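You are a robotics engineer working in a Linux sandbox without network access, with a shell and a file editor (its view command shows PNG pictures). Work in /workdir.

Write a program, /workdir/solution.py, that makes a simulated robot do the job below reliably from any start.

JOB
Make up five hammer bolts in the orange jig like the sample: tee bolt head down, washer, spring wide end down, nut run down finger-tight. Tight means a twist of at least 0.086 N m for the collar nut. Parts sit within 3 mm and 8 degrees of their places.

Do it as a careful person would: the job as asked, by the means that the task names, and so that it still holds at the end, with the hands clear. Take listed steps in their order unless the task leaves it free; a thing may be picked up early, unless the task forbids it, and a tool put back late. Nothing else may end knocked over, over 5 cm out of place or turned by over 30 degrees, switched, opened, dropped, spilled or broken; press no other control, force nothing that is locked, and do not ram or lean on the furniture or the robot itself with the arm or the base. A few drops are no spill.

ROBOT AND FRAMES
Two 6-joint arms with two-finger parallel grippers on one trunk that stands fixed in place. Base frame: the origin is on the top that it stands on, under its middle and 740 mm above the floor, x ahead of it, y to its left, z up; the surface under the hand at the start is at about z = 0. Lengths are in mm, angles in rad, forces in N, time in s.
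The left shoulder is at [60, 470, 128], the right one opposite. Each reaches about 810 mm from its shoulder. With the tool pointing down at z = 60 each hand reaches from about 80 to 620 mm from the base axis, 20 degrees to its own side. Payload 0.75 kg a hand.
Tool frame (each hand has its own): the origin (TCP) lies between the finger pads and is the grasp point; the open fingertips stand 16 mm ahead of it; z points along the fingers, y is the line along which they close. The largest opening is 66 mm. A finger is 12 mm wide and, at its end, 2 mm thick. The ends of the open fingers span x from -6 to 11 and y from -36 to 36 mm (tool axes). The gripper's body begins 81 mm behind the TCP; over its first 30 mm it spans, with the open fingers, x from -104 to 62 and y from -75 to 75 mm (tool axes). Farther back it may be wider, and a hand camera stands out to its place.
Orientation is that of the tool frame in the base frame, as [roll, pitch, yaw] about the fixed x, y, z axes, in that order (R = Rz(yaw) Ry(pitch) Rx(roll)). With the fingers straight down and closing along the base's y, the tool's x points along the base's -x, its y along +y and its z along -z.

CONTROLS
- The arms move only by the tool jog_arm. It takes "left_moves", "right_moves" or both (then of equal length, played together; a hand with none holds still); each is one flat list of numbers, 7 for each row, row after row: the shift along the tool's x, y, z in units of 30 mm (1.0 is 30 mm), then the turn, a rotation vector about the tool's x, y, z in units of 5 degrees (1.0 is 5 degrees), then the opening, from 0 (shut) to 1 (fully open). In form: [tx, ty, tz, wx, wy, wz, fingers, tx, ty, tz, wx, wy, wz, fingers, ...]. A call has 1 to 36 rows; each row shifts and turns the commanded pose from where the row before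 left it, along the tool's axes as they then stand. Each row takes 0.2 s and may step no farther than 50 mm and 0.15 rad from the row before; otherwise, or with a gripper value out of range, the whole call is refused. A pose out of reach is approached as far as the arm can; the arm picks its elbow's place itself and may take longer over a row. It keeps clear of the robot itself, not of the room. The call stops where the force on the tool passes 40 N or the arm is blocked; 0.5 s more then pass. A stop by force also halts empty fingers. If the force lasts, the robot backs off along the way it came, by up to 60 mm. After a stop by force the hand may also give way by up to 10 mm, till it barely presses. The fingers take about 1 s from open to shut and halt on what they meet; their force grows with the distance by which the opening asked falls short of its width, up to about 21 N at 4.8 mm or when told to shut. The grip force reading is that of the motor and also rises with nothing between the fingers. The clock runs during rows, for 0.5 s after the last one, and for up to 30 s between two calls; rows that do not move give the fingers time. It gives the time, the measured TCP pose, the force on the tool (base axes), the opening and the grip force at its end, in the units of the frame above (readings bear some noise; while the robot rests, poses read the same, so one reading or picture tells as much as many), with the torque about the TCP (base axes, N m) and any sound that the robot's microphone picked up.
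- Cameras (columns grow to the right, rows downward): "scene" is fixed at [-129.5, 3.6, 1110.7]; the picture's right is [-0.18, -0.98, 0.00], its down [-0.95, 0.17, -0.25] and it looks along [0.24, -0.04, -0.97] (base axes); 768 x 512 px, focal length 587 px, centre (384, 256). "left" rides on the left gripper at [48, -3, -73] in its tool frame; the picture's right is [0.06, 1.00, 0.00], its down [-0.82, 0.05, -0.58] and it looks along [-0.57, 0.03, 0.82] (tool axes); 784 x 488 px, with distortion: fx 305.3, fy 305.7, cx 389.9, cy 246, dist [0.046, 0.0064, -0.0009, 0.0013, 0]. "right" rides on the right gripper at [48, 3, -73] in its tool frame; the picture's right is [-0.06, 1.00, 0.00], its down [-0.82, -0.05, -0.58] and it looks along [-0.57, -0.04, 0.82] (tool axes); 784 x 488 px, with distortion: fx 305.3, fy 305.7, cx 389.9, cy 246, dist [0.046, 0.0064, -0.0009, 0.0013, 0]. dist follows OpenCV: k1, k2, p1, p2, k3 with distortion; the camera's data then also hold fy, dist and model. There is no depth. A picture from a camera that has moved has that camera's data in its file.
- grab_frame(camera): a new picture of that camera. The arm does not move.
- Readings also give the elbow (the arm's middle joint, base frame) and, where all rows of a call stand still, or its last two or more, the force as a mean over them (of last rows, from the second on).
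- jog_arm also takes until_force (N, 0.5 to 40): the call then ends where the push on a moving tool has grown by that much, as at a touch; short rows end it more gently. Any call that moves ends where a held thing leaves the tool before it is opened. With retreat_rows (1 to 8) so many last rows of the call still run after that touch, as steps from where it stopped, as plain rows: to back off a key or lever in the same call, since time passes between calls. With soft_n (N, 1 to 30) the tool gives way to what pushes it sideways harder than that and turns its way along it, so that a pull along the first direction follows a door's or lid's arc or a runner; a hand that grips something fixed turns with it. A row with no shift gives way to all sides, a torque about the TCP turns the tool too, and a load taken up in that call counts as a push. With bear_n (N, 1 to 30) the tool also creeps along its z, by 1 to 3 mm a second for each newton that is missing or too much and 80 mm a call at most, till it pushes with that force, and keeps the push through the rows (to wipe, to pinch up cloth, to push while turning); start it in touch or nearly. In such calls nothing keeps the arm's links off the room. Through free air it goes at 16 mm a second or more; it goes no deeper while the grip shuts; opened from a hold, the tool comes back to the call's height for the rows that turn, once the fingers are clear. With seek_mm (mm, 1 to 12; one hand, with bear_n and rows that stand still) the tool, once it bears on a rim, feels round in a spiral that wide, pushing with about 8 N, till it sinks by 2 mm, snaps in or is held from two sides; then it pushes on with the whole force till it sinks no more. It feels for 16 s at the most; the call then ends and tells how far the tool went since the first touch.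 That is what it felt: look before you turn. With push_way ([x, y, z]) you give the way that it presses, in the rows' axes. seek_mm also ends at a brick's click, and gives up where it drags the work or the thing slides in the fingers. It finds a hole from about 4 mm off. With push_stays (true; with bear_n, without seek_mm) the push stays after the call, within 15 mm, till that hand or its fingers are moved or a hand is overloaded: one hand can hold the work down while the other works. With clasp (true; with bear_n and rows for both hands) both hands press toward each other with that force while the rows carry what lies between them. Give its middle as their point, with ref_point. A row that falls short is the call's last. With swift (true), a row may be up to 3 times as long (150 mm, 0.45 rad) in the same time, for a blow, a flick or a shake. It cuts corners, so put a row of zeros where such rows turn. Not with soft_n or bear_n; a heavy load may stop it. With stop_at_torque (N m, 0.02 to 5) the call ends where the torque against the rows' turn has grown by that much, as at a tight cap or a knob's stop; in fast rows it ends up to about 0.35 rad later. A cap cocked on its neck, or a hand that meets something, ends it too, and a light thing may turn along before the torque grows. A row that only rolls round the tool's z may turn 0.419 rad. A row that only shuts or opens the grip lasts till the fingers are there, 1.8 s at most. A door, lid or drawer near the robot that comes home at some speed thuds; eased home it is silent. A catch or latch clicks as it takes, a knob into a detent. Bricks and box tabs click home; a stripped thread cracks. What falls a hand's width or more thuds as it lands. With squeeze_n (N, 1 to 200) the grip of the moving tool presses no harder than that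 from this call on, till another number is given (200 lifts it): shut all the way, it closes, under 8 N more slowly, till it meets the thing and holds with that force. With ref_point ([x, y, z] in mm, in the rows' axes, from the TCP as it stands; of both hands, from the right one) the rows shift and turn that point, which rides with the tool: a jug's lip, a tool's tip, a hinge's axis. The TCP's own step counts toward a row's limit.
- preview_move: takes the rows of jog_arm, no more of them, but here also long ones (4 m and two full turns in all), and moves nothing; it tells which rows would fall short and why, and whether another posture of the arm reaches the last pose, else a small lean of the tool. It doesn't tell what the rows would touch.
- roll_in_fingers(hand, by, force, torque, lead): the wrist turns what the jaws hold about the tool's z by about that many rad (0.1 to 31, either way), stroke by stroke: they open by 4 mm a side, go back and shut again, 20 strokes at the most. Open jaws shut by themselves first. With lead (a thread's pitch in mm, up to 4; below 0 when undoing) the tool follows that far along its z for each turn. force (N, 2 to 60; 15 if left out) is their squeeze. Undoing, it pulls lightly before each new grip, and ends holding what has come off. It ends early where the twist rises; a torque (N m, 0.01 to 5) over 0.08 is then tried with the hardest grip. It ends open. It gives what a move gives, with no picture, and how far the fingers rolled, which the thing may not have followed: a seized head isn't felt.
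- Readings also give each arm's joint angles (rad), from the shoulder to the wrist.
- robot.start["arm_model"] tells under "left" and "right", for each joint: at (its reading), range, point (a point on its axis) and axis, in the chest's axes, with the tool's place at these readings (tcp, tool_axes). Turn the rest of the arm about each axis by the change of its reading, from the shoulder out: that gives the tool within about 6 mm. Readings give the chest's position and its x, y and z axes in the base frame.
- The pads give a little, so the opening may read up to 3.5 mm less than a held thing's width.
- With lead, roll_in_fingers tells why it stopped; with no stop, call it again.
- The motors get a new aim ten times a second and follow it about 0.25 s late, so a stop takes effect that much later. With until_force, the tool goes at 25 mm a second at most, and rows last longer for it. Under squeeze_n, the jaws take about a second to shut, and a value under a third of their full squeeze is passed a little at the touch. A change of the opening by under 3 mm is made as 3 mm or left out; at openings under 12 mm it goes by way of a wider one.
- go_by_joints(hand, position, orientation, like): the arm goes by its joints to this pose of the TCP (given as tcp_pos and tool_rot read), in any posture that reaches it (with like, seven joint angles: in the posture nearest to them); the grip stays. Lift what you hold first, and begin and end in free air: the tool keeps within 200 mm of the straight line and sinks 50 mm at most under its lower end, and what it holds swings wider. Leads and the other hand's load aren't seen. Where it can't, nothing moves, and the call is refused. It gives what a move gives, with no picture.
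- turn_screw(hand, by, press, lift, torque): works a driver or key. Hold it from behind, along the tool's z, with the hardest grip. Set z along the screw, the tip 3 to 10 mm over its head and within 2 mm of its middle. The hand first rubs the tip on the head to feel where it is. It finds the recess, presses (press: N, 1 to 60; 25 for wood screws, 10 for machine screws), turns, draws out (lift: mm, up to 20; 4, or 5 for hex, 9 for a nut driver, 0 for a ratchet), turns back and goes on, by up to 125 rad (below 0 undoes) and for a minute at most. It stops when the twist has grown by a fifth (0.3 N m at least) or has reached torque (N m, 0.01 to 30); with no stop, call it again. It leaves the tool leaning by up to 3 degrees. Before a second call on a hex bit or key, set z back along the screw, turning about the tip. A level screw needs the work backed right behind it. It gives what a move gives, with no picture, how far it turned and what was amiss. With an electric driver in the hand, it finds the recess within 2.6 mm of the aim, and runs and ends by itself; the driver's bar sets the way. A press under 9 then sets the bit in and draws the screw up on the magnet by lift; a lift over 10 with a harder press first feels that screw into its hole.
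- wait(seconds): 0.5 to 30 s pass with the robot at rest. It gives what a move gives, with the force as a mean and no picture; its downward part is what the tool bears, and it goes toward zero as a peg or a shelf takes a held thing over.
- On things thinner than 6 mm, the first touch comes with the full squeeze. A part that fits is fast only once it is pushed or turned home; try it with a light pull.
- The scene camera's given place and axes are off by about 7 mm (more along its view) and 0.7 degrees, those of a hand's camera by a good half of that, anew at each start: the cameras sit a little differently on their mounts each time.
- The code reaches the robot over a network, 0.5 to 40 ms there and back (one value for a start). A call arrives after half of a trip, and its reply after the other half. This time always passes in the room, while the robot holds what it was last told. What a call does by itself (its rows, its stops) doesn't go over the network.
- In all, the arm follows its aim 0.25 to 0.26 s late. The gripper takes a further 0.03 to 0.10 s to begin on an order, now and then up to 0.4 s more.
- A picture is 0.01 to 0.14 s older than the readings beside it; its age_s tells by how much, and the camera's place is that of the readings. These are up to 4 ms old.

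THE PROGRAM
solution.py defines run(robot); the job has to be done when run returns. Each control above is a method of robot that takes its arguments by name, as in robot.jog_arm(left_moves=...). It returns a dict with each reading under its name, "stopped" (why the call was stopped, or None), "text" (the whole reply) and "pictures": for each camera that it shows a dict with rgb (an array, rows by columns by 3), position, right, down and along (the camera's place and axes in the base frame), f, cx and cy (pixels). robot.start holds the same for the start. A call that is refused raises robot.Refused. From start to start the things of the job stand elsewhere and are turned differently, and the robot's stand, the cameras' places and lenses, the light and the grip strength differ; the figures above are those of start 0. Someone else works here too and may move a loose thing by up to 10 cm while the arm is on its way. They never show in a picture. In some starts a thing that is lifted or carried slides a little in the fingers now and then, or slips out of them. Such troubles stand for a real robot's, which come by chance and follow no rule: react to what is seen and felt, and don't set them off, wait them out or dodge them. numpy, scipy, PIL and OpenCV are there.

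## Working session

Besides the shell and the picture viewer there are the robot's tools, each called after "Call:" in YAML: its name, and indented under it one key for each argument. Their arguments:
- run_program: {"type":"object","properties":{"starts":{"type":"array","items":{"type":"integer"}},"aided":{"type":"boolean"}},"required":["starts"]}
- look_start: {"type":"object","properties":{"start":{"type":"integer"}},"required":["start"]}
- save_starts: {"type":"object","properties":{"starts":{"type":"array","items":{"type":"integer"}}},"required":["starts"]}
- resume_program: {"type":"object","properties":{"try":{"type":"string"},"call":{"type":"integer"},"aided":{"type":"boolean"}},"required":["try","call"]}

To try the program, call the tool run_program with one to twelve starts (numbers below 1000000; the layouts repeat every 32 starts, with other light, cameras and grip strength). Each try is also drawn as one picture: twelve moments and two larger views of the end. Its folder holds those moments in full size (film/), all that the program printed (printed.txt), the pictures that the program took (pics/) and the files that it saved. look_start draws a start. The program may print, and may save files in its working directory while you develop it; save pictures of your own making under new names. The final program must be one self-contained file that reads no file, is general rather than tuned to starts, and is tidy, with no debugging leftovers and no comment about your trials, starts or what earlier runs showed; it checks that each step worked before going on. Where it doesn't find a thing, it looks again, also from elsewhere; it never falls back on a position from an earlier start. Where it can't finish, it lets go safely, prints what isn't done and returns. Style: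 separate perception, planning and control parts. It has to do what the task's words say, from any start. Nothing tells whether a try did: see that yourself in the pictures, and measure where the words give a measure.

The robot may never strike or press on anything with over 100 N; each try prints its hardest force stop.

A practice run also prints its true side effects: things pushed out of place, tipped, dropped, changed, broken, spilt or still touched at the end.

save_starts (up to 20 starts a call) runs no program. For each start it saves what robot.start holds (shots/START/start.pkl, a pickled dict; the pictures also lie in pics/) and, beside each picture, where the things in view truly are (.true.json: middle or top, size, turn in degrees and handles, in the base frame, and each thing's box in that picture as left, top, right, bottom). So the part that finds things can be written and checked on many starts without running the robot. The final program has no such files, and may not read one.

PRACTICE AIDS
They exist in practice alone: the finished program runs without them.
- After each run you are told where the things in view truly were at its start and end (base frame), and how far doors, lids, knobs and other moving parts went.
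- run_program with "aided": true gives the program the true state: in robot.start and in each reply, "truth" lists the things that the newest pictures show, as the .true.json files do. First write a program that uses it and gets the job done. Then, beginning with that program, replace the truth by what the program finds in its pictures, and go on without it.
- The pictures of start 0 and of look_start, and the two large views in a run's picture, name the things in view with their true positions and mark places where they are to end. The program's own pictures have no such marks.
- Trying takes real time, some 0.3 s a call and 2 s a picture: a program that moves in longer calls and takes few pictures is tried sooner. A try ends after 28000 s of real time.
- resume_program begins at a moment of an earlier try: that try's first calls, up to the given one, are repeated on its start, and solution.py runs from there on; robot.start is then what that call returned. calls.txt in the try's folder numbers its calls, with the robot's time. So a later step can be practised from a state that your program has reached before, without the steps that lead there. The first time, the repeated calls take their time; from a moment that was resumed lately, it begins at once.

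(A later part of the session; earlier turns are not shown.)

```bash
cd /workdir && ls && wc -l src/*.py && ls runs | tail -5 && cat build.py
```

```text
build.py
dev
pics
runs
shots
solution.py
src
start0
tmp
   137 src/a_geometry.py
   186 src/b_pictures.py
   206 src/c_landmarks.py
   202 src/d_shapes.py
    92 src/d_tfixtures.py
   237 src/d_zparts.py
   167 src/e_planning.py
   172 src/e_zmoves.py
   233 src/f_control.py
   167 src/g_bench.py
   253 src/h_handling.py
   155 src/i_job.py
  2207 total
019_start2
019_start22
019_start25
019_start3
019_start8
"""build.py [final | experiment.py]"""
import sys,glob
s=''.join(open(f).read() for f in sorted(glob.glob('/workdir/src/*.py')))
a=sys.argv[1:] 
if a!=['final']:
    for f in a: s+='\n\n'+open(f).read()
    s+=open('/workdir/dev/devtail.py').read()
compile(s,'solution.py','exec')
open('/workdir/solution.py','w').write(s)
```

```bash
cd /workdir && cat src/a_geometry.py src/b_pictures.py src/c_landmarks.py
```

```text
import contextlib
import copy
import itertools
import re
from dataclasses import dataclass, field, replace
from functools import cached_property

import cv2
import numpy as np
from scipy.spatial.transform import Rotation

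# =============================================================================
# Geometry
# =============================================================================

X, Y, Z = np.eye(3)
POINTING_DOWN = np.diag([-1.0, 1.0, -1.0])
DEGREE = np.pi / 180
POSE_STEPS = np.array([0.01] * 3 + [1e-4] * 3)


def turn(vector):
    return cv2.Rodrigues(np.array(vector, float))[0]


def turn_vector(rotation):
    return Rotation.from_matrix(rotation).as_rotvec()


def frame(position=(0, 0, 0), rotation=np.eye(3)):
    pose = np.eye(4)
    pose[:3, :3], pose[:3, 3] = rotation, position
    return pose


def frame_of_axes(position, axes):
    return frame(position, Rotation.from_matrix(np.transpose(axes)).as_matrix())


def inverse(pose):
    return frame(-pose[:3, 3] @ pose[:3, :3], pose[:3, :3].T)


def carry(pose, points):
    return np.asarray(points, float) @ pose[:3, :3].T + pose[:3, 3]


def shifted(pose, shift):
    return frame(pose[:3, 3] + shift, pose[:3, :3])


def nudged(pose, step):
    """The pose shifted by step[:3] and turned about its own origin by step[3:]."""
    return frame(pose[:3, 3] + step[:3], turn(step[3:]) @ pose[:3, :3])


def difference(pose, other):
    """The step that nudges the other pose into this one."""
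    return np.r_[pose[:3, 3] - other[:3, 3], turn_vector(pose[:3, :3] @ other[:3, :3].T)]


def length(vectors):
    return np.linalg.norm(vectors, axis=-1)


def unit(vectors):
    return vectors / np.maximum(length(vectors), 1e-9)[..., None]


def wrapped(angle, period=2 * np.pi):
    return (angle + period / 2) % period - period / 2


def bearing(vector):
    return np.arctan2(vector[1], vector[0])


def toward(angle):
    return np.array([np.cos(angle), np.sin(angle), 0.0])


def slopes(function, x, steps):
    """The value of a function and its Jacobian by finite differences."""
    value = function(x)
    return value, np.array([(function(x + d) - value) / d.sum() for d in np.diag(steps)]).T


class Chain:
    """The kinematics of one arm as its motors read them, in the base frame."""

    MOVING = [0, 1, 3, 4, 5, 6]

    def __init__(self, description, chest):
        self.home = np.array(description["at"])[self.MOVING]
        self.limits = np.array(description["range"])[self.MOVING]
        self.points = np.array(description["point"])[self.MOVING] + chest
        self.axes = unit(np.array(description["axis"])[self.MOVING])
        self.tool = frame_of_axes(np.add(description["tcp"], chest), description["tool_axes"])
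        self.shoulder = self.points[1]

    def forward(self, joints):
        """The tool's pose and its Jacobian."""
        pose, axes, points = np.eye(4), np.empty((6, 3)), np.empty((6, 3))
        for i, angle in enumerate(joints - self.home):
            axes[i], points[i] = pose[:3, :3] @ self.axes[i], carry(pose, self.points[i])
            rotation = turn(self.axes[i] * angle)
            pose = pose @ frame(self.points[i] - rotation @ self.points[i], rotation)
        pose = pose @ self.tool
        return pose, np.vstack([np.cross(axes, pose[:3, 3] - points).T, axes.T])

    def pose(self, joints):
        return self.forward(joints)[0]

    def elbow(self, joints):
        point = self.points[2]
        for i in (1, 0):
            point = self.points[i] + turn(self.axes[i] * (joints[i] - self.home[i])) @ (point - self.points[i])
        return point

    def solve(self, pose, seed):
        """The joint angles near the seed that give the pose, or None."""
        joints = np.array(seed, float)
        for _ in range(30):
            reached, jacobian = self.forward(joints)
            step = np.linalg.lstsq(jacobian, difference(pose, reached), rcond=None)[0]
            joints += step * min(1.0, 0.5 / max(abs(step).max(), 1e-9))
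            if abs(step).max() < 1e-5:
                return joints
        return None

    def sharpen(self, joints, pose):
        """Combines the rounded joint readings with the finer reading of the tool's pose."""
        reached, jacobian = self.forward(joints)
        weights = np.array([1 / 0.07] * 3 + [2000] * 3)
        system = np.vstack([jacobian * weights[:, None], np.eye(6) * 2000])
        wanted = np.r_[difference(pose, reached) * weights, np.zeros(6)]
        return joints + np.linalg.lstsq(system, wanted, rcond=None)[0]


# =============================================================================
# Perception: pictures and edges
# =============================================================================

TABLE_COLOUR = np.array([0.77, 1.0, 0.89])


class View:
    """A picture with its lens and with the camera's pose in the frame of interest."""

    def __init__(self, picture, pose=None, gains=(1, 1, 1)):
        self.picture, self.rgb, self.gains = picture, picture["rgb"], np.float32(gains)
        self.size = np.array(self.rgb.shape[1::-1])
        self.focal = np.array([picture["f"], picture.get("fy", picture["f"])])
        self.centre = np.array([picture["cx"], picture["cy"]])
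        self.distortion = np.array(picture.get("dist", np.zeros(5)), float)
        self.given = frame_of_axes(picture["position"], [picture[k] for k in ("right", "down", "along")])
        self.pose = self.given if pose is None else pose
        self.free = np.ones(self.rgb.shape[:2], bool)

    @property
    def eye(self):
        return self.pose[:3, 3]

    def seen_from(self, pose):
        """The same picture with another pose of the camera."""
        view = copy.copy(self)
        view.pose = pose
        return view

    @cached_property
    def colour(self):
        return cv2.GaussianBlur(self.rgb * self.gains, (0, 0), 0.7)

    @cached_property
    def metal(self):
        """Per pixel, from 0 to 1: greyer, yellower or brighter than the table nearby, and not wood or orange."""
        green, warm, light = greenness(self.colour), warmth(self.colour), self.colour[..., 1]
        table = (green > 0.05) & (warm < 0.01) & self.free
        sums = (np.dstack([green, warm, light, table]) * table[..., None]).astype(np.float32)
        sums = cv2.GaussianBlur(cv2.resize(sums, None, fx=1 / 8, fy=1 / 8, interpolation=cv2.INTER_AREA), (0, 0), 4)
        sums = cv2.resize(sums, tuple(self.size.tolist())) + 0.02 * np.array([0.065, -0.04, np.median(light), 1])
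        table_green, table_warm, table_light = np.moveaxis(sums[..., :3] / sums[..., 3:], 2, 0)
        unlike = np.max([(0.85 - green / table_green) / 0.17, (warm - table_warm - 0.014) / 0.018,
                         (light / table_light - 1.25) / 0.2], axis=0)
        return (np.clip(np.minimum(unlike, (0.13 - warm) / 0.05), 0, 1) * self.free).astype(np.float32)

    @cached_property
    def near_metal(self):
        return cv2.dilate(self.metal, np.ones((5, 5)))

    def project(self, points, pose=None):
        pose = self.pose if pose is None else pose
        seen = (np.asarray(points, float) - pose[:3, 3]) @ pose[:3, :3]
        depth = np.maximum(seen[..., 2], 0.3 * length(seen))
        x, y = seen[..., 0] / depth, seen[..., 1] / depth
        k1, k2, p1, p2, k3 = self.distortion
        r = x * x + y * y
        gain = 1 + r * (k1 + r * (k2 + r * k3))
        bent = [x * gain + 2 * p1 * x * y + p2 * (r + 2 * x * x),
                y * gain + 2 * p2 * x * y + p1 * (r + 2 * y * y)]
        return np.stack(bent, -1) * self.focal + self.centre

    def rays(self, pixels):
        flat = (np.array(pixels, float).reshape(-1, 1, 2) - self.centre) / self.focal
        flat = cv2.undistortPoints(flat, np.eye(3), self.distortion).reshape(-1, 2)
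        return np.c_[flat, np.ones(len(flat))] @ self.pose[:3, :3].T

    def on_level(self, pixels, height):
        """Where the rays through the pixels meet a level plane."""
        rays = self.rays(pixels)
        return self.eye + rays * ((height - self.eye[2]) / np.minimum(rays[:, 2], -1e-3))[:, None]

    def lookup(self, image, pixels):
        columns, rows = (np.clip(np.rint(pixels[..., i]), 0, self.size[i] - 1).astype(int) for i in (0, 1))
        return image[rows, columns]

    def shows(self, pixels, border=4):
        inside = ((pixels >= border) & (pixels < self.size - border)).all(-1)
        return inside & self.lookup(self.free, pixels)

    def sample(self, pixels):
        pixels = pixels.astype(np.float32)
        return cv2.remap(self.colour, pixels[..., 0], pixels[..., 1], cv2.INTER_LINEAR,
                         borderMode=cv2.BORDER_REPLICATE)

    def edge_field(self, blur):
        """Per pixel, the edge's strength (0 to 1) times the cosine and sine of twice its angle."""
        cache = self.__dict__.setdefault("fields", {})
        if blur not in cache:
            dx, dy = (cv2.Sobel(self.colour, cv2.CV_32F, *order) / 8 for order in ((1, 0), (0, 1)))
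            doubled = np.dstack([(dx * dx - dy * dy).sum(2), (2 * dx * dy).sum(2)])
            knee = 1.5 + 0.035 * cv2.blur(self.colour.mean(2), (9, 9))
            doubled /= (length(doubled) + knee * knee)[..., None]
            cache[blur] = cv2.GaussianBlur(doubled, (0, 0), blur)
        return cache[blur]

    def outline(self, points, tangents, pose=None):
        """The pixels of edge points and the edges' normals in the picture."""
        pixels = self.project(points, pose)
        along = unit(self.project(points + 0.1 * tangents, pose) - pixels)
        return pixels, np.stack([-along[..., 1], along[..., 0]], -1)

    def agreement(self, pixels, normals, blur):
        """For each point, how well the picture has an edge with that normal there."""
        found = self.lookup(self.edge_field(blur), pixels)
        nx, ny = normals[..., 0], normals[..., 1]
        return found[..., 0] * (nx * nx - ny * ny) + found[..., 1] * 2 * nx * ny

    def trace(self, pixels, normals, reach, judge):
        """Searches along each normal for the edge that the judge rates best.

        Returns the edges' pixels and which of them were found."""
        offsets = np.arange(-reach - 3, reach + 3.01, 0.5)
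        line = pixels[:, None] + normals[:, None] * offsets[:, None]
        aside = normals[:, None, ::-1] * [1, -1]
        profile = sum(self.sample(line + aside * k) for k in (-1, 0, 1)) / 3
        strength, weight = judge(profile, offsets / reach)
        peak = (strength >= np.roll(strength, 1, 1)) & (strength >= np.roll(strength, -1, 1))
        merit = strength * weight * peak * (abs(offsets) <= reach) * self.shows(line)
        best = np.clip(merit.argmax(1), 1, len(offsets) - 2)
        rows = np.arange(len(best))
        before, top, after = (strength[rows, best + k] for k in (-1, 0, 1))
        finer = np.clip(0.5 * (before - after) / np.minimum(before - 2 * top + after, -1e-6), -1, 1)
        return pixels + normals * (offsets[best] + 0.5 * finer)[:, None], merit[rows, best] > 0


def white_balance(view):
    """The gains that give the table, which fills most of the picture, its usual green."""
    colours = view.rgb[view.free] + 1.0
    ratios = colours / colours[:, 1:2]
    return TABLE_COLOUR / np.median(ratios[ratios[:, 0] < 0.96], axis=0)


def rise(profile):
    """The slope along profiles that are sampled every half pixel, per pixel."""
    return sum(np.roll(profile, -k, 1) - np.roll(profile, k, 1) for k in (1, 2)) / 3


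def any_edge(profile, nearness):
    strength = length(rise(profile))
    return strength, (strength > 2.5) * np.exp(-nearness ** 2) / np.sqrt(strength + 5)


def redness(colour):
    return (colour[..., 0] - colour[..., 1]) / (colour.sum(-1) + 20)


def greenness(colour):
    return (colour[..., 1] - (colour[..., 0] + colour[..., 2]) / 2) / (colour.sum(-1) + 20)


def warmth(colour):
    return (colour[..., 0] - colour[..., 2]) / (colour.sum(-1) + 20)


def segment(start, end, count):
    """Edge points and their tangents along a straight piece."""
    start, end = np.array(start, float), np.array(end, float)
    shares = (np.arange(count) + 0.5) / count
    return start + np.outer(shares, end - start), np.tile(unit(end - start), (count, 1))


def circle(radius, height, count, start=0.0, end=2 * np.pi):
    angles = start + (np.arange(count) + 0.5) / count * (end - start)
    cos, sin = np.cos(angles), np.sin(angles)
    return np.c_[radius * cos, radius * sin, np.full(count, height)], np.c_[-sin, cos, 0 * cos]


def joined(pieces):
    return tuple(np.concatenate(column) for column in zip(*pieces))


def fit_edges(misses, x, steps, spread, scale, rounds=4):
    """Robust Gauss-Newton on the misses (pixels), with a prior that holds x near zero.

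    Returns x, the misses, and the information that they give on x."""
    prior = np.diag(1 / np.square(spread))
    for _ in range(rounds):
        miss, jacobian = slopes(misses, x, steps)
        weighted = jacobian.T / (1 + (miss / scale) ** 2) / (0.7 * scale) ** 2
        information = weighted @ jacobian
        x = x - np.linalg.solve(information + prior, weighted @ miss + prior @ x)
    return x, misses(x), information


# =============================================================================
# Perception: the jig, the fingers and the arms' true geometry
#
# The world frame lies on the table under the jig's middle, y along the jig.
# =============================================================================

JIG_HALF = np.array([28.2, 175.3])
JIG_TOP = 24.6
POCKET_HALF = np.array([6.5, 17.7])
POCKET_MOUTH = 22.4
POCKET_FLOOR = 14.0
POCKETS = np.outer(np.arange(-2, 3), 64 * Y)


def rectangle(middle, half, heights, spacing):
    """The sides at +x, +y, -x and -y, each at its own height, with outward normals."""
    corners = np.array([[1, -1], [1, 1], [-1, 1], [-1, -1], [1, -1]]) * half + middle[:2]
    return joined(segment([*a, z], [*b, z], int(length(b - a) / spacing))
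                  for a, b, z in zip(corners, corners[1:], heights))


def jig_rim(profile, nearness):
    strength = -rise(profile[..., 0] - profile[..., 1])
    red = redness(profile)
    return strength, (strength > 3) & (np.roll(red, 6, 1) > 0.12) & (np.roll(red, -6, 1) < -0.008)


def pocket_rim(profile, nearness):
    strength = rise(profile[..., 0])
    red = redness(profile)
    return strength, (strength > 3) & (np.roll(red, 6, 1) > 0.08) & (np.roll(red, -6, 1) > 0.12)


def orange_patch(view):
    """The pose and the length of the largest orange patch before the robot, or None."""
    mask = (redness(view.colour) > 0.14) & view.free
    count, labels = cv2.connectedComponents(mask.astype(np.uint8))
    best, best_area = None, 2000
    for label in np.flatnonzero(np.bincount(labels.ravel(), minlength=count)[1:] > 150) + 1:
        points = view.on_level(np.argwhere(labels == label)[:, ::-1], 0.8 * JIG_TOP)[:, :2]
        corners = cv2.boxPoints(cv2.minAreaRect(points.astype(np.float32))).astype(float)
        across, along = sorted(np.diff(corners[:3], axis=0), key=length)
        middle, area = corners.mean(0), length(across) * length(along)
        if area > best_area and length(across) < 120 and 0 < middle[0] < 650 and abs(middle[1]) < 450:
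            heading = wrapped(bearing(along) - np.pi / 2, np.pi)
            best, best_area = (frame([*middle, 0], turn(heading * Z)), length(along)), area
    return best


def fit_jig(view, empty_pockets, reach):
    """The camera's pose by the jig's edges and the information on it, or None."""
    sides = np.r_[view.eye[:2], -view.eye[:2]] > np.tile(JIG_HALF, 2)
    rims = [(rectangle(np.zeros(3), JIG_HALF, np.where(sides, 0, JIG_TOP), 5.5), jig_rim)]
    if len(empty_pockets):
        pockets = joined(rectangle(p, POCKET_HALF, [POCKET_MOUTH] * 4, 3.2) for p in empty_pockets)
        rims.append((pockets, pocket_rim))
    step = np.zeros(6)
    for radius in [r for r in (45, 30, 20, 12, 6) if r <= reach] + [3, 3]:
        found = []
        for (points, tangents), judge in rims:
            pixels, normals = view.outline(points, tangents, nudged(view.pose, step))
            edges, seen = view.trace(pixels, normals, radius, judge)
            found.append((points[seen], edges[seen], normals[seen]))
        points, edges, normals = joined(found)
        if len(points) < 25:
            return None
        step, miss, information = fit_edges(
            lambda x: ((view.project(points, nudged(view.pose, x)) - edges) * normals).sum(1),
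            step, POSE_STEPS, [30] * 3 + [0.15] * 3, max(radius / 4, 0.5), rounds=5)
    return (nudged(view.pose, step), information) if np.median(abs(miss)) < 0.4 else None


def finger_corners(opening, side):
    """The outline of a finger in the tool frame: down the pad, across the tip and up the back."""
    pad = opening / 2
    return np.array([[-10.9, pad + 0.9, -32], [-2.4, pad + 0.9, 17.9], [7.9, pad + 0.9, 17.8],
                     [9.6, pad + 0.8, 14], [16.1, pad + 12.2, -16]]) * [1, side, 1]


def finger_edges(opening):
    pieces = []
    for side in (-1, 1):
        corners = finger_corners(opening, side)
        pieces += [segment(corners[i], corners[i + 1], count) for i, count in ((0, 30), (1, 8), (3, 24))]
    return joined(pieces)


def past_fingers(view, camera, opening):
    """The part of a hand camera's picture that the fingers leave free."""
    free = np.ones(view.rgb.shape[:2], np.uint8)
    for side in (-1, 1):
        corners = finger_corners(opening, side)
        outline = view.project(np.vstack([corners[0] + 0.5 * (corners[0] - corners[1]), corners]), camera)
        knee = view.project(corners[4] + 0.7 * (corners[4] - corners[3]), camera)
        far = view.centre[0] + side * 3000
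        polygon = np.vstack([outline, knee, [far, knee[1] - 60], [far, 3000]])
        cv2.fillPoly(free, [np.rint(polygon).astype(np.int32)], 0)
    return cv2.erode(free, np.ones((7, 7), np.uint8)) > 0


def fit_fingers(view, camera, opening, reach):
    """The camera's pose in the tool frame by the fingers' edges and the information on it."""
    view = View(view.picture)
    points, tangents = finger_edges(opening)
    shifts = np.array(list(itertools.product(np.arange(-reach, reach + 0.1), repeat=3)))
    normals = view.outline(points, tangents, camera)[1]
    merit = view.agreement(view.project(points - shifts[:, None], camera), normals, 3).mean(1)
    camera = shifted(camera, shifts[merit.argmax()])
    step = np.zeros(6)
    for radius in (6, 3, 3):
        pixels, normals = view.outline(points, tangents, nudged(camera, step))
        edges, seen = view.trace(pixels, normals, radius, any_edge)
        step, miss, information = fit_edges(
            lambda x: ((view.project(points, nudged(camera, x)) - edges) * normals).sum(1)[seen],
            step, POSE_STEPS, [5] * 3 + [0.3 * DEGREE] * 3, max(radius / 4, 0.5))
    good = seen.mean() > 0.5 and np.median(abs(miss)) < 0.6
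    return (nudged(camera, step), information) if good else None


def cross_matrix(vector):
    return np.cross(np.eye(3), vector)


class Calibration:
    """Where an arm's tool and camera truly are for given joint readings.

    The unknowns are the pose of the arm's foot, the zero of each joint beyond
    the first, and the camera's seat on the hand."""

    SPREAD = np.r_[40, 40, 1.5, np.array([0.35, 0.35, 4, 0.8, 0.8, 3.5, 3.5, 3.5]) * DEGREE,
                   3.5, 3.5, 3.5, [0.22 * DEGREE] * 3]
    JIG_NOISE = np.array([0.2] * 3 + [0.06 * DEGREE] * 3)
    FINGER_NOISE = np.array([0.3] * 3 + [0.15 * DEGREE] * 3)

    def __init__(self, chain, seat):
        self.chain, self.given_seat = chain, seat
        self.foot = frame(chain.shoulder * [1, 1, 0])
        self.anchor(np.eye(4))

    def anchor(self, jig):
        """Starts afresh from a rough pose of the jig in the base frame."""
        self.given_foot = inverse(jig) @ self.foot
        self.values = np.zeros(len(self.SPREAD))
        self.covariance = np.diag(self.SPREAD ** 2)
        self.sightings = []

    @property
    def base(self):
        return nudged(self.given_foot, self.values[:6]) @ inverse(self.foot)

    @property
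    def zeros(self):
        return np.r_[0, self.values[6:11]]

    @property
    def seat(self):
        return nudged(self.given_seat, self.values[11:])

    @property
    def shoulder(self):
        return carry(self.base, self.chain.shoulder)

    def tool(self, joints):
        return self.base @ self.chain.pose(joints + self.zeros)

    def joints_for(self, pose, seed):
        joints = self.chain.solve(inverse(self.base) @ pose, seed + self.zeros)
        return None if joints is None else joints - self.zeros

    def camera(self, joints):
        """The camera's pose and its Jacobian; in the tool frame if there are no joints."""
        if joints is None:
            return self.seat, np.eye(6, len(self.SPREAD), 11)
        base = self.base
        tool, by_joints = self.chain.forward(joints + self.zeros)
        tool = base @ tool
        camera = tool @ self.seat
        by_foot, by_tool = np.eye(6), np.eye(6)
        by_foot[:3, 3:] = -cross_matrix(camera[:3, 3] - carry(base, self.foot[:3, 3]))
        by_tool[:3, 3:] = -cross_matrix(camera[:3, 3] - tool[:3, 3])
        by_joints = by_tool @ np.kron(np.eye(2), base[:3, :3]) @ by_joints
        return camera, np.hstack([by_foot, by_joints[:, 1:], np.kron(np.eye(2), tool[:3, :3])])

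    def doubt(self, joints, point):
        """How many millimetres a world point may lie from where the camera is thought to see it."""
        camera, jacobian = self.camera(joints)
        jacobian = jacobian[:3] - cross_matrix(point - camera[:3, 3]) @ jacobian[3:]
        return np.sqrt(np.trace(jacobian @ self.covariance @ jacobian.T))

    def add(self, joints, pose, information):
        """Takes in a measured pose of the camera, in the tool frame if there are no joints."""
        noise = np.diag((self.FINGER_NOISE if joints is None else self.JIG_NOISE) ** 2)
        self.sightings.append((joints, pose, information @ np.linalg.inv(np.eye(6) + noise @ information)))
        for _ in range(4 if len(self.sightings) < 12 else 1):
            system, pull = np.diag(self.SPREAD ** -2.0), -self.values / self.SPREAD ** 2
            for joints, pose, weight in self.sightings:
                camera, jacobian = self.camera(joints)
                miss = difference(pose, camera)
                if len(self.sightings) >= 12:
                    weight = weight / (1 + miss @ weight @ miss / 40)
                system += jacobian.T @ weight @ jacobian
                pull += jacobian.T @ weight @ miss
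            self.covariance = np.linalg.inv(system)
            self.values = self.values + self.covariance @ pull
```

```bash
cd /workdir && cat src/d_shapes.py src/d_tfixtures.py
```

```text
# =============================================================================
# Perception: the shapes of the parts
#
# A part's frame lies in the middle of its underside, z along its axis.
# =============================================================================

EDGE_SPACING = 2.0
FINE_BITS = 4


def ring(radius, height):
    return circle(radius, height, int(2 * np.pi * radius / EDGE_SPACING))


def line(start, end):
    return segment(start, end, max(1, round(length(np.subtract(end, start)) / EDGE_SPACING)))


class Prism:
    """A convex piece of a part, with an outline that runs counter-clockwise."""

    def __init__(self, outline, low, high):
        self.low, self.high = low, high
        self.outline = np.array(outline, float)
        sides = unit(np.roll(self.outline, -1, 0) - self.outline)
        outward = np.c_[sides[:, 1], -sides[:, 0], np.zeros(len(sides))]
        self.normals = np.vstack([outward, Z, -Z])
        self.offsets = np.r_[(outward[:, :2] * self.outline).sum(1), high, -low]
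        self.sharp = self.outline[(sides * np.roll(sides, 1, 0)).sum(1) < 0.7]
        self.corners = np.vstack([np.c_[self.outline, np.full(len(sides), z)] for z in (low, high)])

    @cached_property
    def fixed_edges(self):
        rims = [line([*a, z], [*b, z]) for z in (self.low, self.high)
                for a, b in zip(self.outline, np.roll(self.outline, -1, 0))]
        return joined(rims + [line([*a, self.low], [*a, self.high]) for a in self.sharp])

    def edges(self, eye):
        return self.fixed_edges

    def hides(self, points, eye):
        room = self.offsets - 0.1 - points @ self.normals.T
        rate = (eye - points) @ self.normals.T + 1e-9
        enters = np.where(rate < 0, room / rate, 0).max(1)
        leaves = np.where(rate > 0, room / rate, 1).min(1)
        return np.maximum(enters, 0) < leaves


class Cylinder(Prism):
    def __init__(self, radius, low, high):
        super().__init__(circle(radius, 0, 20)[0][:, :2], low, high)
        self.radius = radius

    @cached_property
    def fixed_edges(self):
        return joined(ring(self.radius, z) for z in (self.low, self.high))

    def edges(self, eye):
        half = np.arccos(min(1.0, self.radius / max(length(eye[:2]), 1e-6)))
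        feet = [self.radius * toward(bearing(eye) + angle) for angle in (half, -half)]
        return joined([self.fixed_edges] + [line(p + self.low * Z, p + self.high * Z) for p in feet])


class Solid:
    """A part made of convex pieces, with marks such as the rims of a bore."""

    def __init__(self, pieces, marks, hole=None):
        self.pieces, self.marks, self.hole = pieces, joined(marks), hole
        self.corners = np.vstack([piece.corners for piece in pieces])

    def edges(self, eye):
        points, tangents = joined([piece.edges(eye) for piece in self.pieces] + [self.marks])
        seen = ~np.any([piece.hides(points, eye) for piece in self.pieces], axis=0)
        return points[seen], tangents[seen]

    def paint(self, canvas, project):
        for piece in self.pieces:
            cv2.fillConvexPoly(canvas, cv2.convexHull(project(piece.corners)), 1, shift=FINE_BITS)
        if self.hole is not None:
            cv2.fillPoly(canvas, [project(self.hole)], 0, shift=FINE_BITS)


class Coil:
    """A conical spring whose wire lies flat for half a turn at either end."""

    def __init__(self, wide, narrow, height, wire, turns):
        self.wire = wire
        wound = np.linspace(0, turns, int(24 * turns))
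        radii, angles = np.linspace(wide, narrow, len(wound)), 2 * np.pi * wound
        heights = np.interp(wound, [0.5, turns - 0.5], [wire, height - wire])
        self.points = np.c_[radii * np.cos(angles), radii * np.sin(angles), heights]
        self.tangents = unit(np.gradient(self.points, axis=0))
        self.corners = np.vstack([circle(wide + wire, 0, 20)[0], circle(narrow + wire, height, 20)[0]])
        self.pieces = [self]

    def edges(self, eye):
        aside = self.wire * unit(np.cross(self.tangents, eye - self.points))
        return np.vstack([self.points + aside, self.points - aside]), np.vstack([self.tangents] * 2)

    def paint(self, canvas, project):
        scale = length(np.ptp(project(self.corners), axis=0)) / 2 ** FINE_BITS / 50
        cv2.polylines(canvas, [project(self.points)], False, 1, max(1, round(2.2 * self.wire * scale)), shift=FINE_BITS)


class TeeHead(Prism):
    """A bolt's head, rounded at two corners. From above its flanks mirror the ground and don't show."""

    def __init__(self, half_length, half_width, rounding, height):
        arc = circle(rounding, 0, 5, -np.pi / 2, 0)[0][:, :2] + [half_length - rounding, rounding - half_width]
        half = np.vstack([arc, [half_length, half_width]])
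        super().__init__(np.vstack([half, -half]), 0, height)

    def edges(self, eye):
        points, tangents = self.fixed_edges
        shown = points[:, 2] > (self.high - 0.1 if unit(eye)[2] > 0.5 else -1)
        return points[shown], tangents[shown]


@dataclass(frozen=True, eq=False)
class Kind:
    """A kind of part.

    rests: the tilts of its axis at which it can lie still, upright first.
    period: the turn about its axis after which it looks the same, 0 if it is round.
    rights_from: a tilt from which it falls back on its underside.
    seat: the height of its underside in the finished hammer bolt.
    grips: the height on its axis where it is gripped and its width there, upright and otherwise.
    bite: how far the fingertips reach past that height."""

    name: str
    shape: object
    height: float
    rests: tuple
    period: float
    rights_from: float
    seat: float
    grips: tuple
    bite: float

    def resting(self, tilt, heading, place):
        """Its pose when it rests so tilted, with its middle over a place on a support."""
        rotation = turn(heading * Z) @ turn(tilt * X)
        middle = rotation @ (self.height / 2 * Z)
        lowest = (self.shape.corners @ rotation[2]).min()
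        return frame(place - [middle[0], middle[1], lowest], rotation)


BOLT = Kind("bolt", Solid([TeeHead(17, 6, 5, 10), Cylinder(5.75, 10, 51.6)], [ring(4.9, 52)]),
            height=52, rests=(0, 90 * DEGREE), period=np.pi, rights_from=4 * DEGREE,
            seat=POCKET_FLOOR, grips=((43, 12), (40, 12)), bite=9)
WASHER = Kind("washer", Solid([Cylinder(17.9, 0, 4)], [ring(8.45, 4)], hole=ring(8.45, 4)[0]),
              height=4, rests=(0,), period=0, rights_from=0,
              seat=JIG_TOP, grips=((2, 36), (2, 36)), bite=5)
SPRING = Kind("spring", Coil(15.1, 10.8, 24, 0.95, 4.75),
              height=24, rests=(0, 99 * DEGREE, np.pi), period=2 * np.pi, rights_from=28 * DEGREE,
              seat=JIG_TOP + 4, grips=((9, 30), (9, 30)), bite=3)
HEXAGON = [10.3 * toward(corner * np.pi / 3)[:2] for corner in range(6)]
NUT = Kind("nut", Solid([Cylinder(12.9, 0, 3.2), Prism(HEXAGON, 3.2, 12.6)], [ring(5.45, 12.6), ring(5.45, 0)]),
           height=13, rests=(0, 110 * DEGREE, np.pi), period=np.pi / 3, rights_from=35 * DEGREE,
           seat=JIG_TOP + 28, grips=((8, 18), (2.5, 26)), bite=3.5)
KINDS = (BOLT, WASHER, SPRING, NUT)


@dataclass(eq=False)
class Part:
    kind: Kind
    pose: np.ndarray
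    score: float = 0.0
    imprint: object = None

    def at(self, pose):
        return replace(self, pose=pose)

    @property
    def middle(self):
        return carry(self.pose, self.kind.height / 2 * Z)

    @property
    def tilt(self):
        return np.arccos(np.clip(self.pose[2, 2], -1, 1))

    @property
    def upright(self):
        return self.tilt < 0.5

    @property
    def lying(self):
        return 0.5 <= self.tilt < np.pi - 0.5

    @property
    def grip(self):
        return self.kind.grips[0 if self.upright else 1][0]

    @property
    def width(self):
        return self.kind.grips[0 if self.upright else 1][1]

    @property
    def floor(self):
        return carry(self.pose, self.kind.shape.corners)[:, 2].min()


# =============================================================================
# Perception: the racks and the sample's stand
# =============================================================================

FACES = np.vstack([circle(1, 0, 16, -np.pi / 16, 31 * np.pi / 16)[0], Z])
RACK_PLATE, RACK_PEG, RACK_TOP = 6.0, 18.0, 26.0
STAND_TOP, SAMPLE_TOP, CARD_TOP = 20.0, 73.0, 121.0


def block(points, grow=0.0):
    """An obstacle that stands on the table: its extent along each of the FACES."""
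    return (np.asarray(points) @ FACES.T).max(0) + grow


def post(place, radius, top):
    return block(ring(radius, top)[0] + place * [1, 1, 0])


def blocks_of(part):
    return [block(carry(part.pose, piece.corners)) for piece in part.kind.shape.pieces]


def outside(obstacle, points):
    """How far points lie beside an obstacle's footprint; negative within it."""
    return (np.asarray(points) @ FACES[:-1].T - obstacle[:-1]).max(-1)


def votes(views, masks, points):
    """For each point, how many pictures show it, and in how many it lies before the mask."""
    shown, hits = np.zeros((2, *points.shape[:-1]), int)
    for view, mask in zip(views, masks):
        pixels = view.project(points)
        seen = view.shows(pixels)
        shown += seen
        hits += seen & (view.lookup(mask, pixels) > 0)
    return shown, hits


@dataclass
class Fixtures:
    """The wooden racks, and the stand with the sample and its card, as obstacles."""

    racks: list = field(default_factory=list)
    stands: list = field(default_factory=list)
    jig: np.ndarray = field(default_factory=lambda: block(rectangle(0 * Z, JIG_HALF, [JIG_TOP] * 4, 2)[0]))

    def supports(self, kind, place):
        """The heights on which a part of this kind can rest near the place."""
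        heights, within = [], False
        on_rack = [RACK_PLATE, RACK_PEG] if kind is WASHER else [RACK_PLATE]
        for obstacle, tops in [(self.jig, [JIG_TOP])] + [(rack, on_rack) for rack in self.racks]:
            beside = outside(obstacle, place)
            heights += tops if beside < 5 else []
            within |= beside < -20
        return heights + ([] if within else [0.0])

    def holds_sample(self, place):
        return any(outside(stand, place) < 4 for stand in self.stands)


def rear_side(footprint):
    """Points along that long side of a plate which lies farther from the robot."""
    corners = np.c_[cv2.boxPoints(cv2.minAreaRect(footprint[:, :2].astype(np.float32))), np.zeros(4)]
    sides = sorted(zip(corners, np.roll(corners, 1, 0)), key=lambda side: -length(side[0] - side[1]))[:2]
    return segment(*max(sides, key=lambda side: side[0][0] + side[1][0]), 50)[0]


def find_fixtures(views):
    """Finds the wooden plates; the one with a card upright on a long side bears the sample."""
    wood = [warmth(view.colour) > 0.14 for view in views]
    table = [redness(view.colour) < -0.02 for view in views]
    card = [~w & ~t & (view.colour.mean(2) > 70) for view, w, t in zip(views, wood, table)]

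    def wooden(points):
        return votes(views, wood, points)[1] > votes(views, table, points)[1]

    grid = np.stack(np.meshgrid(np.arange(-400, 450, 4.0), np.arange(-660, 660, 4.0), [0]), -1)[:, :, 0]
    fixtures = Fixtures()
    mask = wooden(grid + RACK_PLATE * Z) & (outside(fixtures.jig, grid) > 12)
    count, labels = cv2.connectedComponents(cv2.morphologyEx(mask.astype(np.uint8), cv2.MORPH_OPEN, np.ones((2, 2))))
    for label in np.flatnonzero(np.bincount(labels.ravel(), minlength=count)[1:] > 200) + 1:
        footprint = grid[labels == label]
        rear = rear_side(footprint)
        shown, white = votes(views, card, rear + np.outer([45, 60, 75], Z)[:, None])
        if white.sum() > 0.5 * shown.sum() and abs(rear[:, 1].mean()) < 450:
            footprint = footprint[wooden(footprint + STAND_TOP * Z)]
            fixtures.stands += [block(footprint + SAMPLE_TOP * Z), block(rear_side(footprint) + (CARD_TOP - 6) * Z, 6)]
        else:
            fixtures.racks.append(block(footprint + RACK_TOP * Z))
    return fixtures
```

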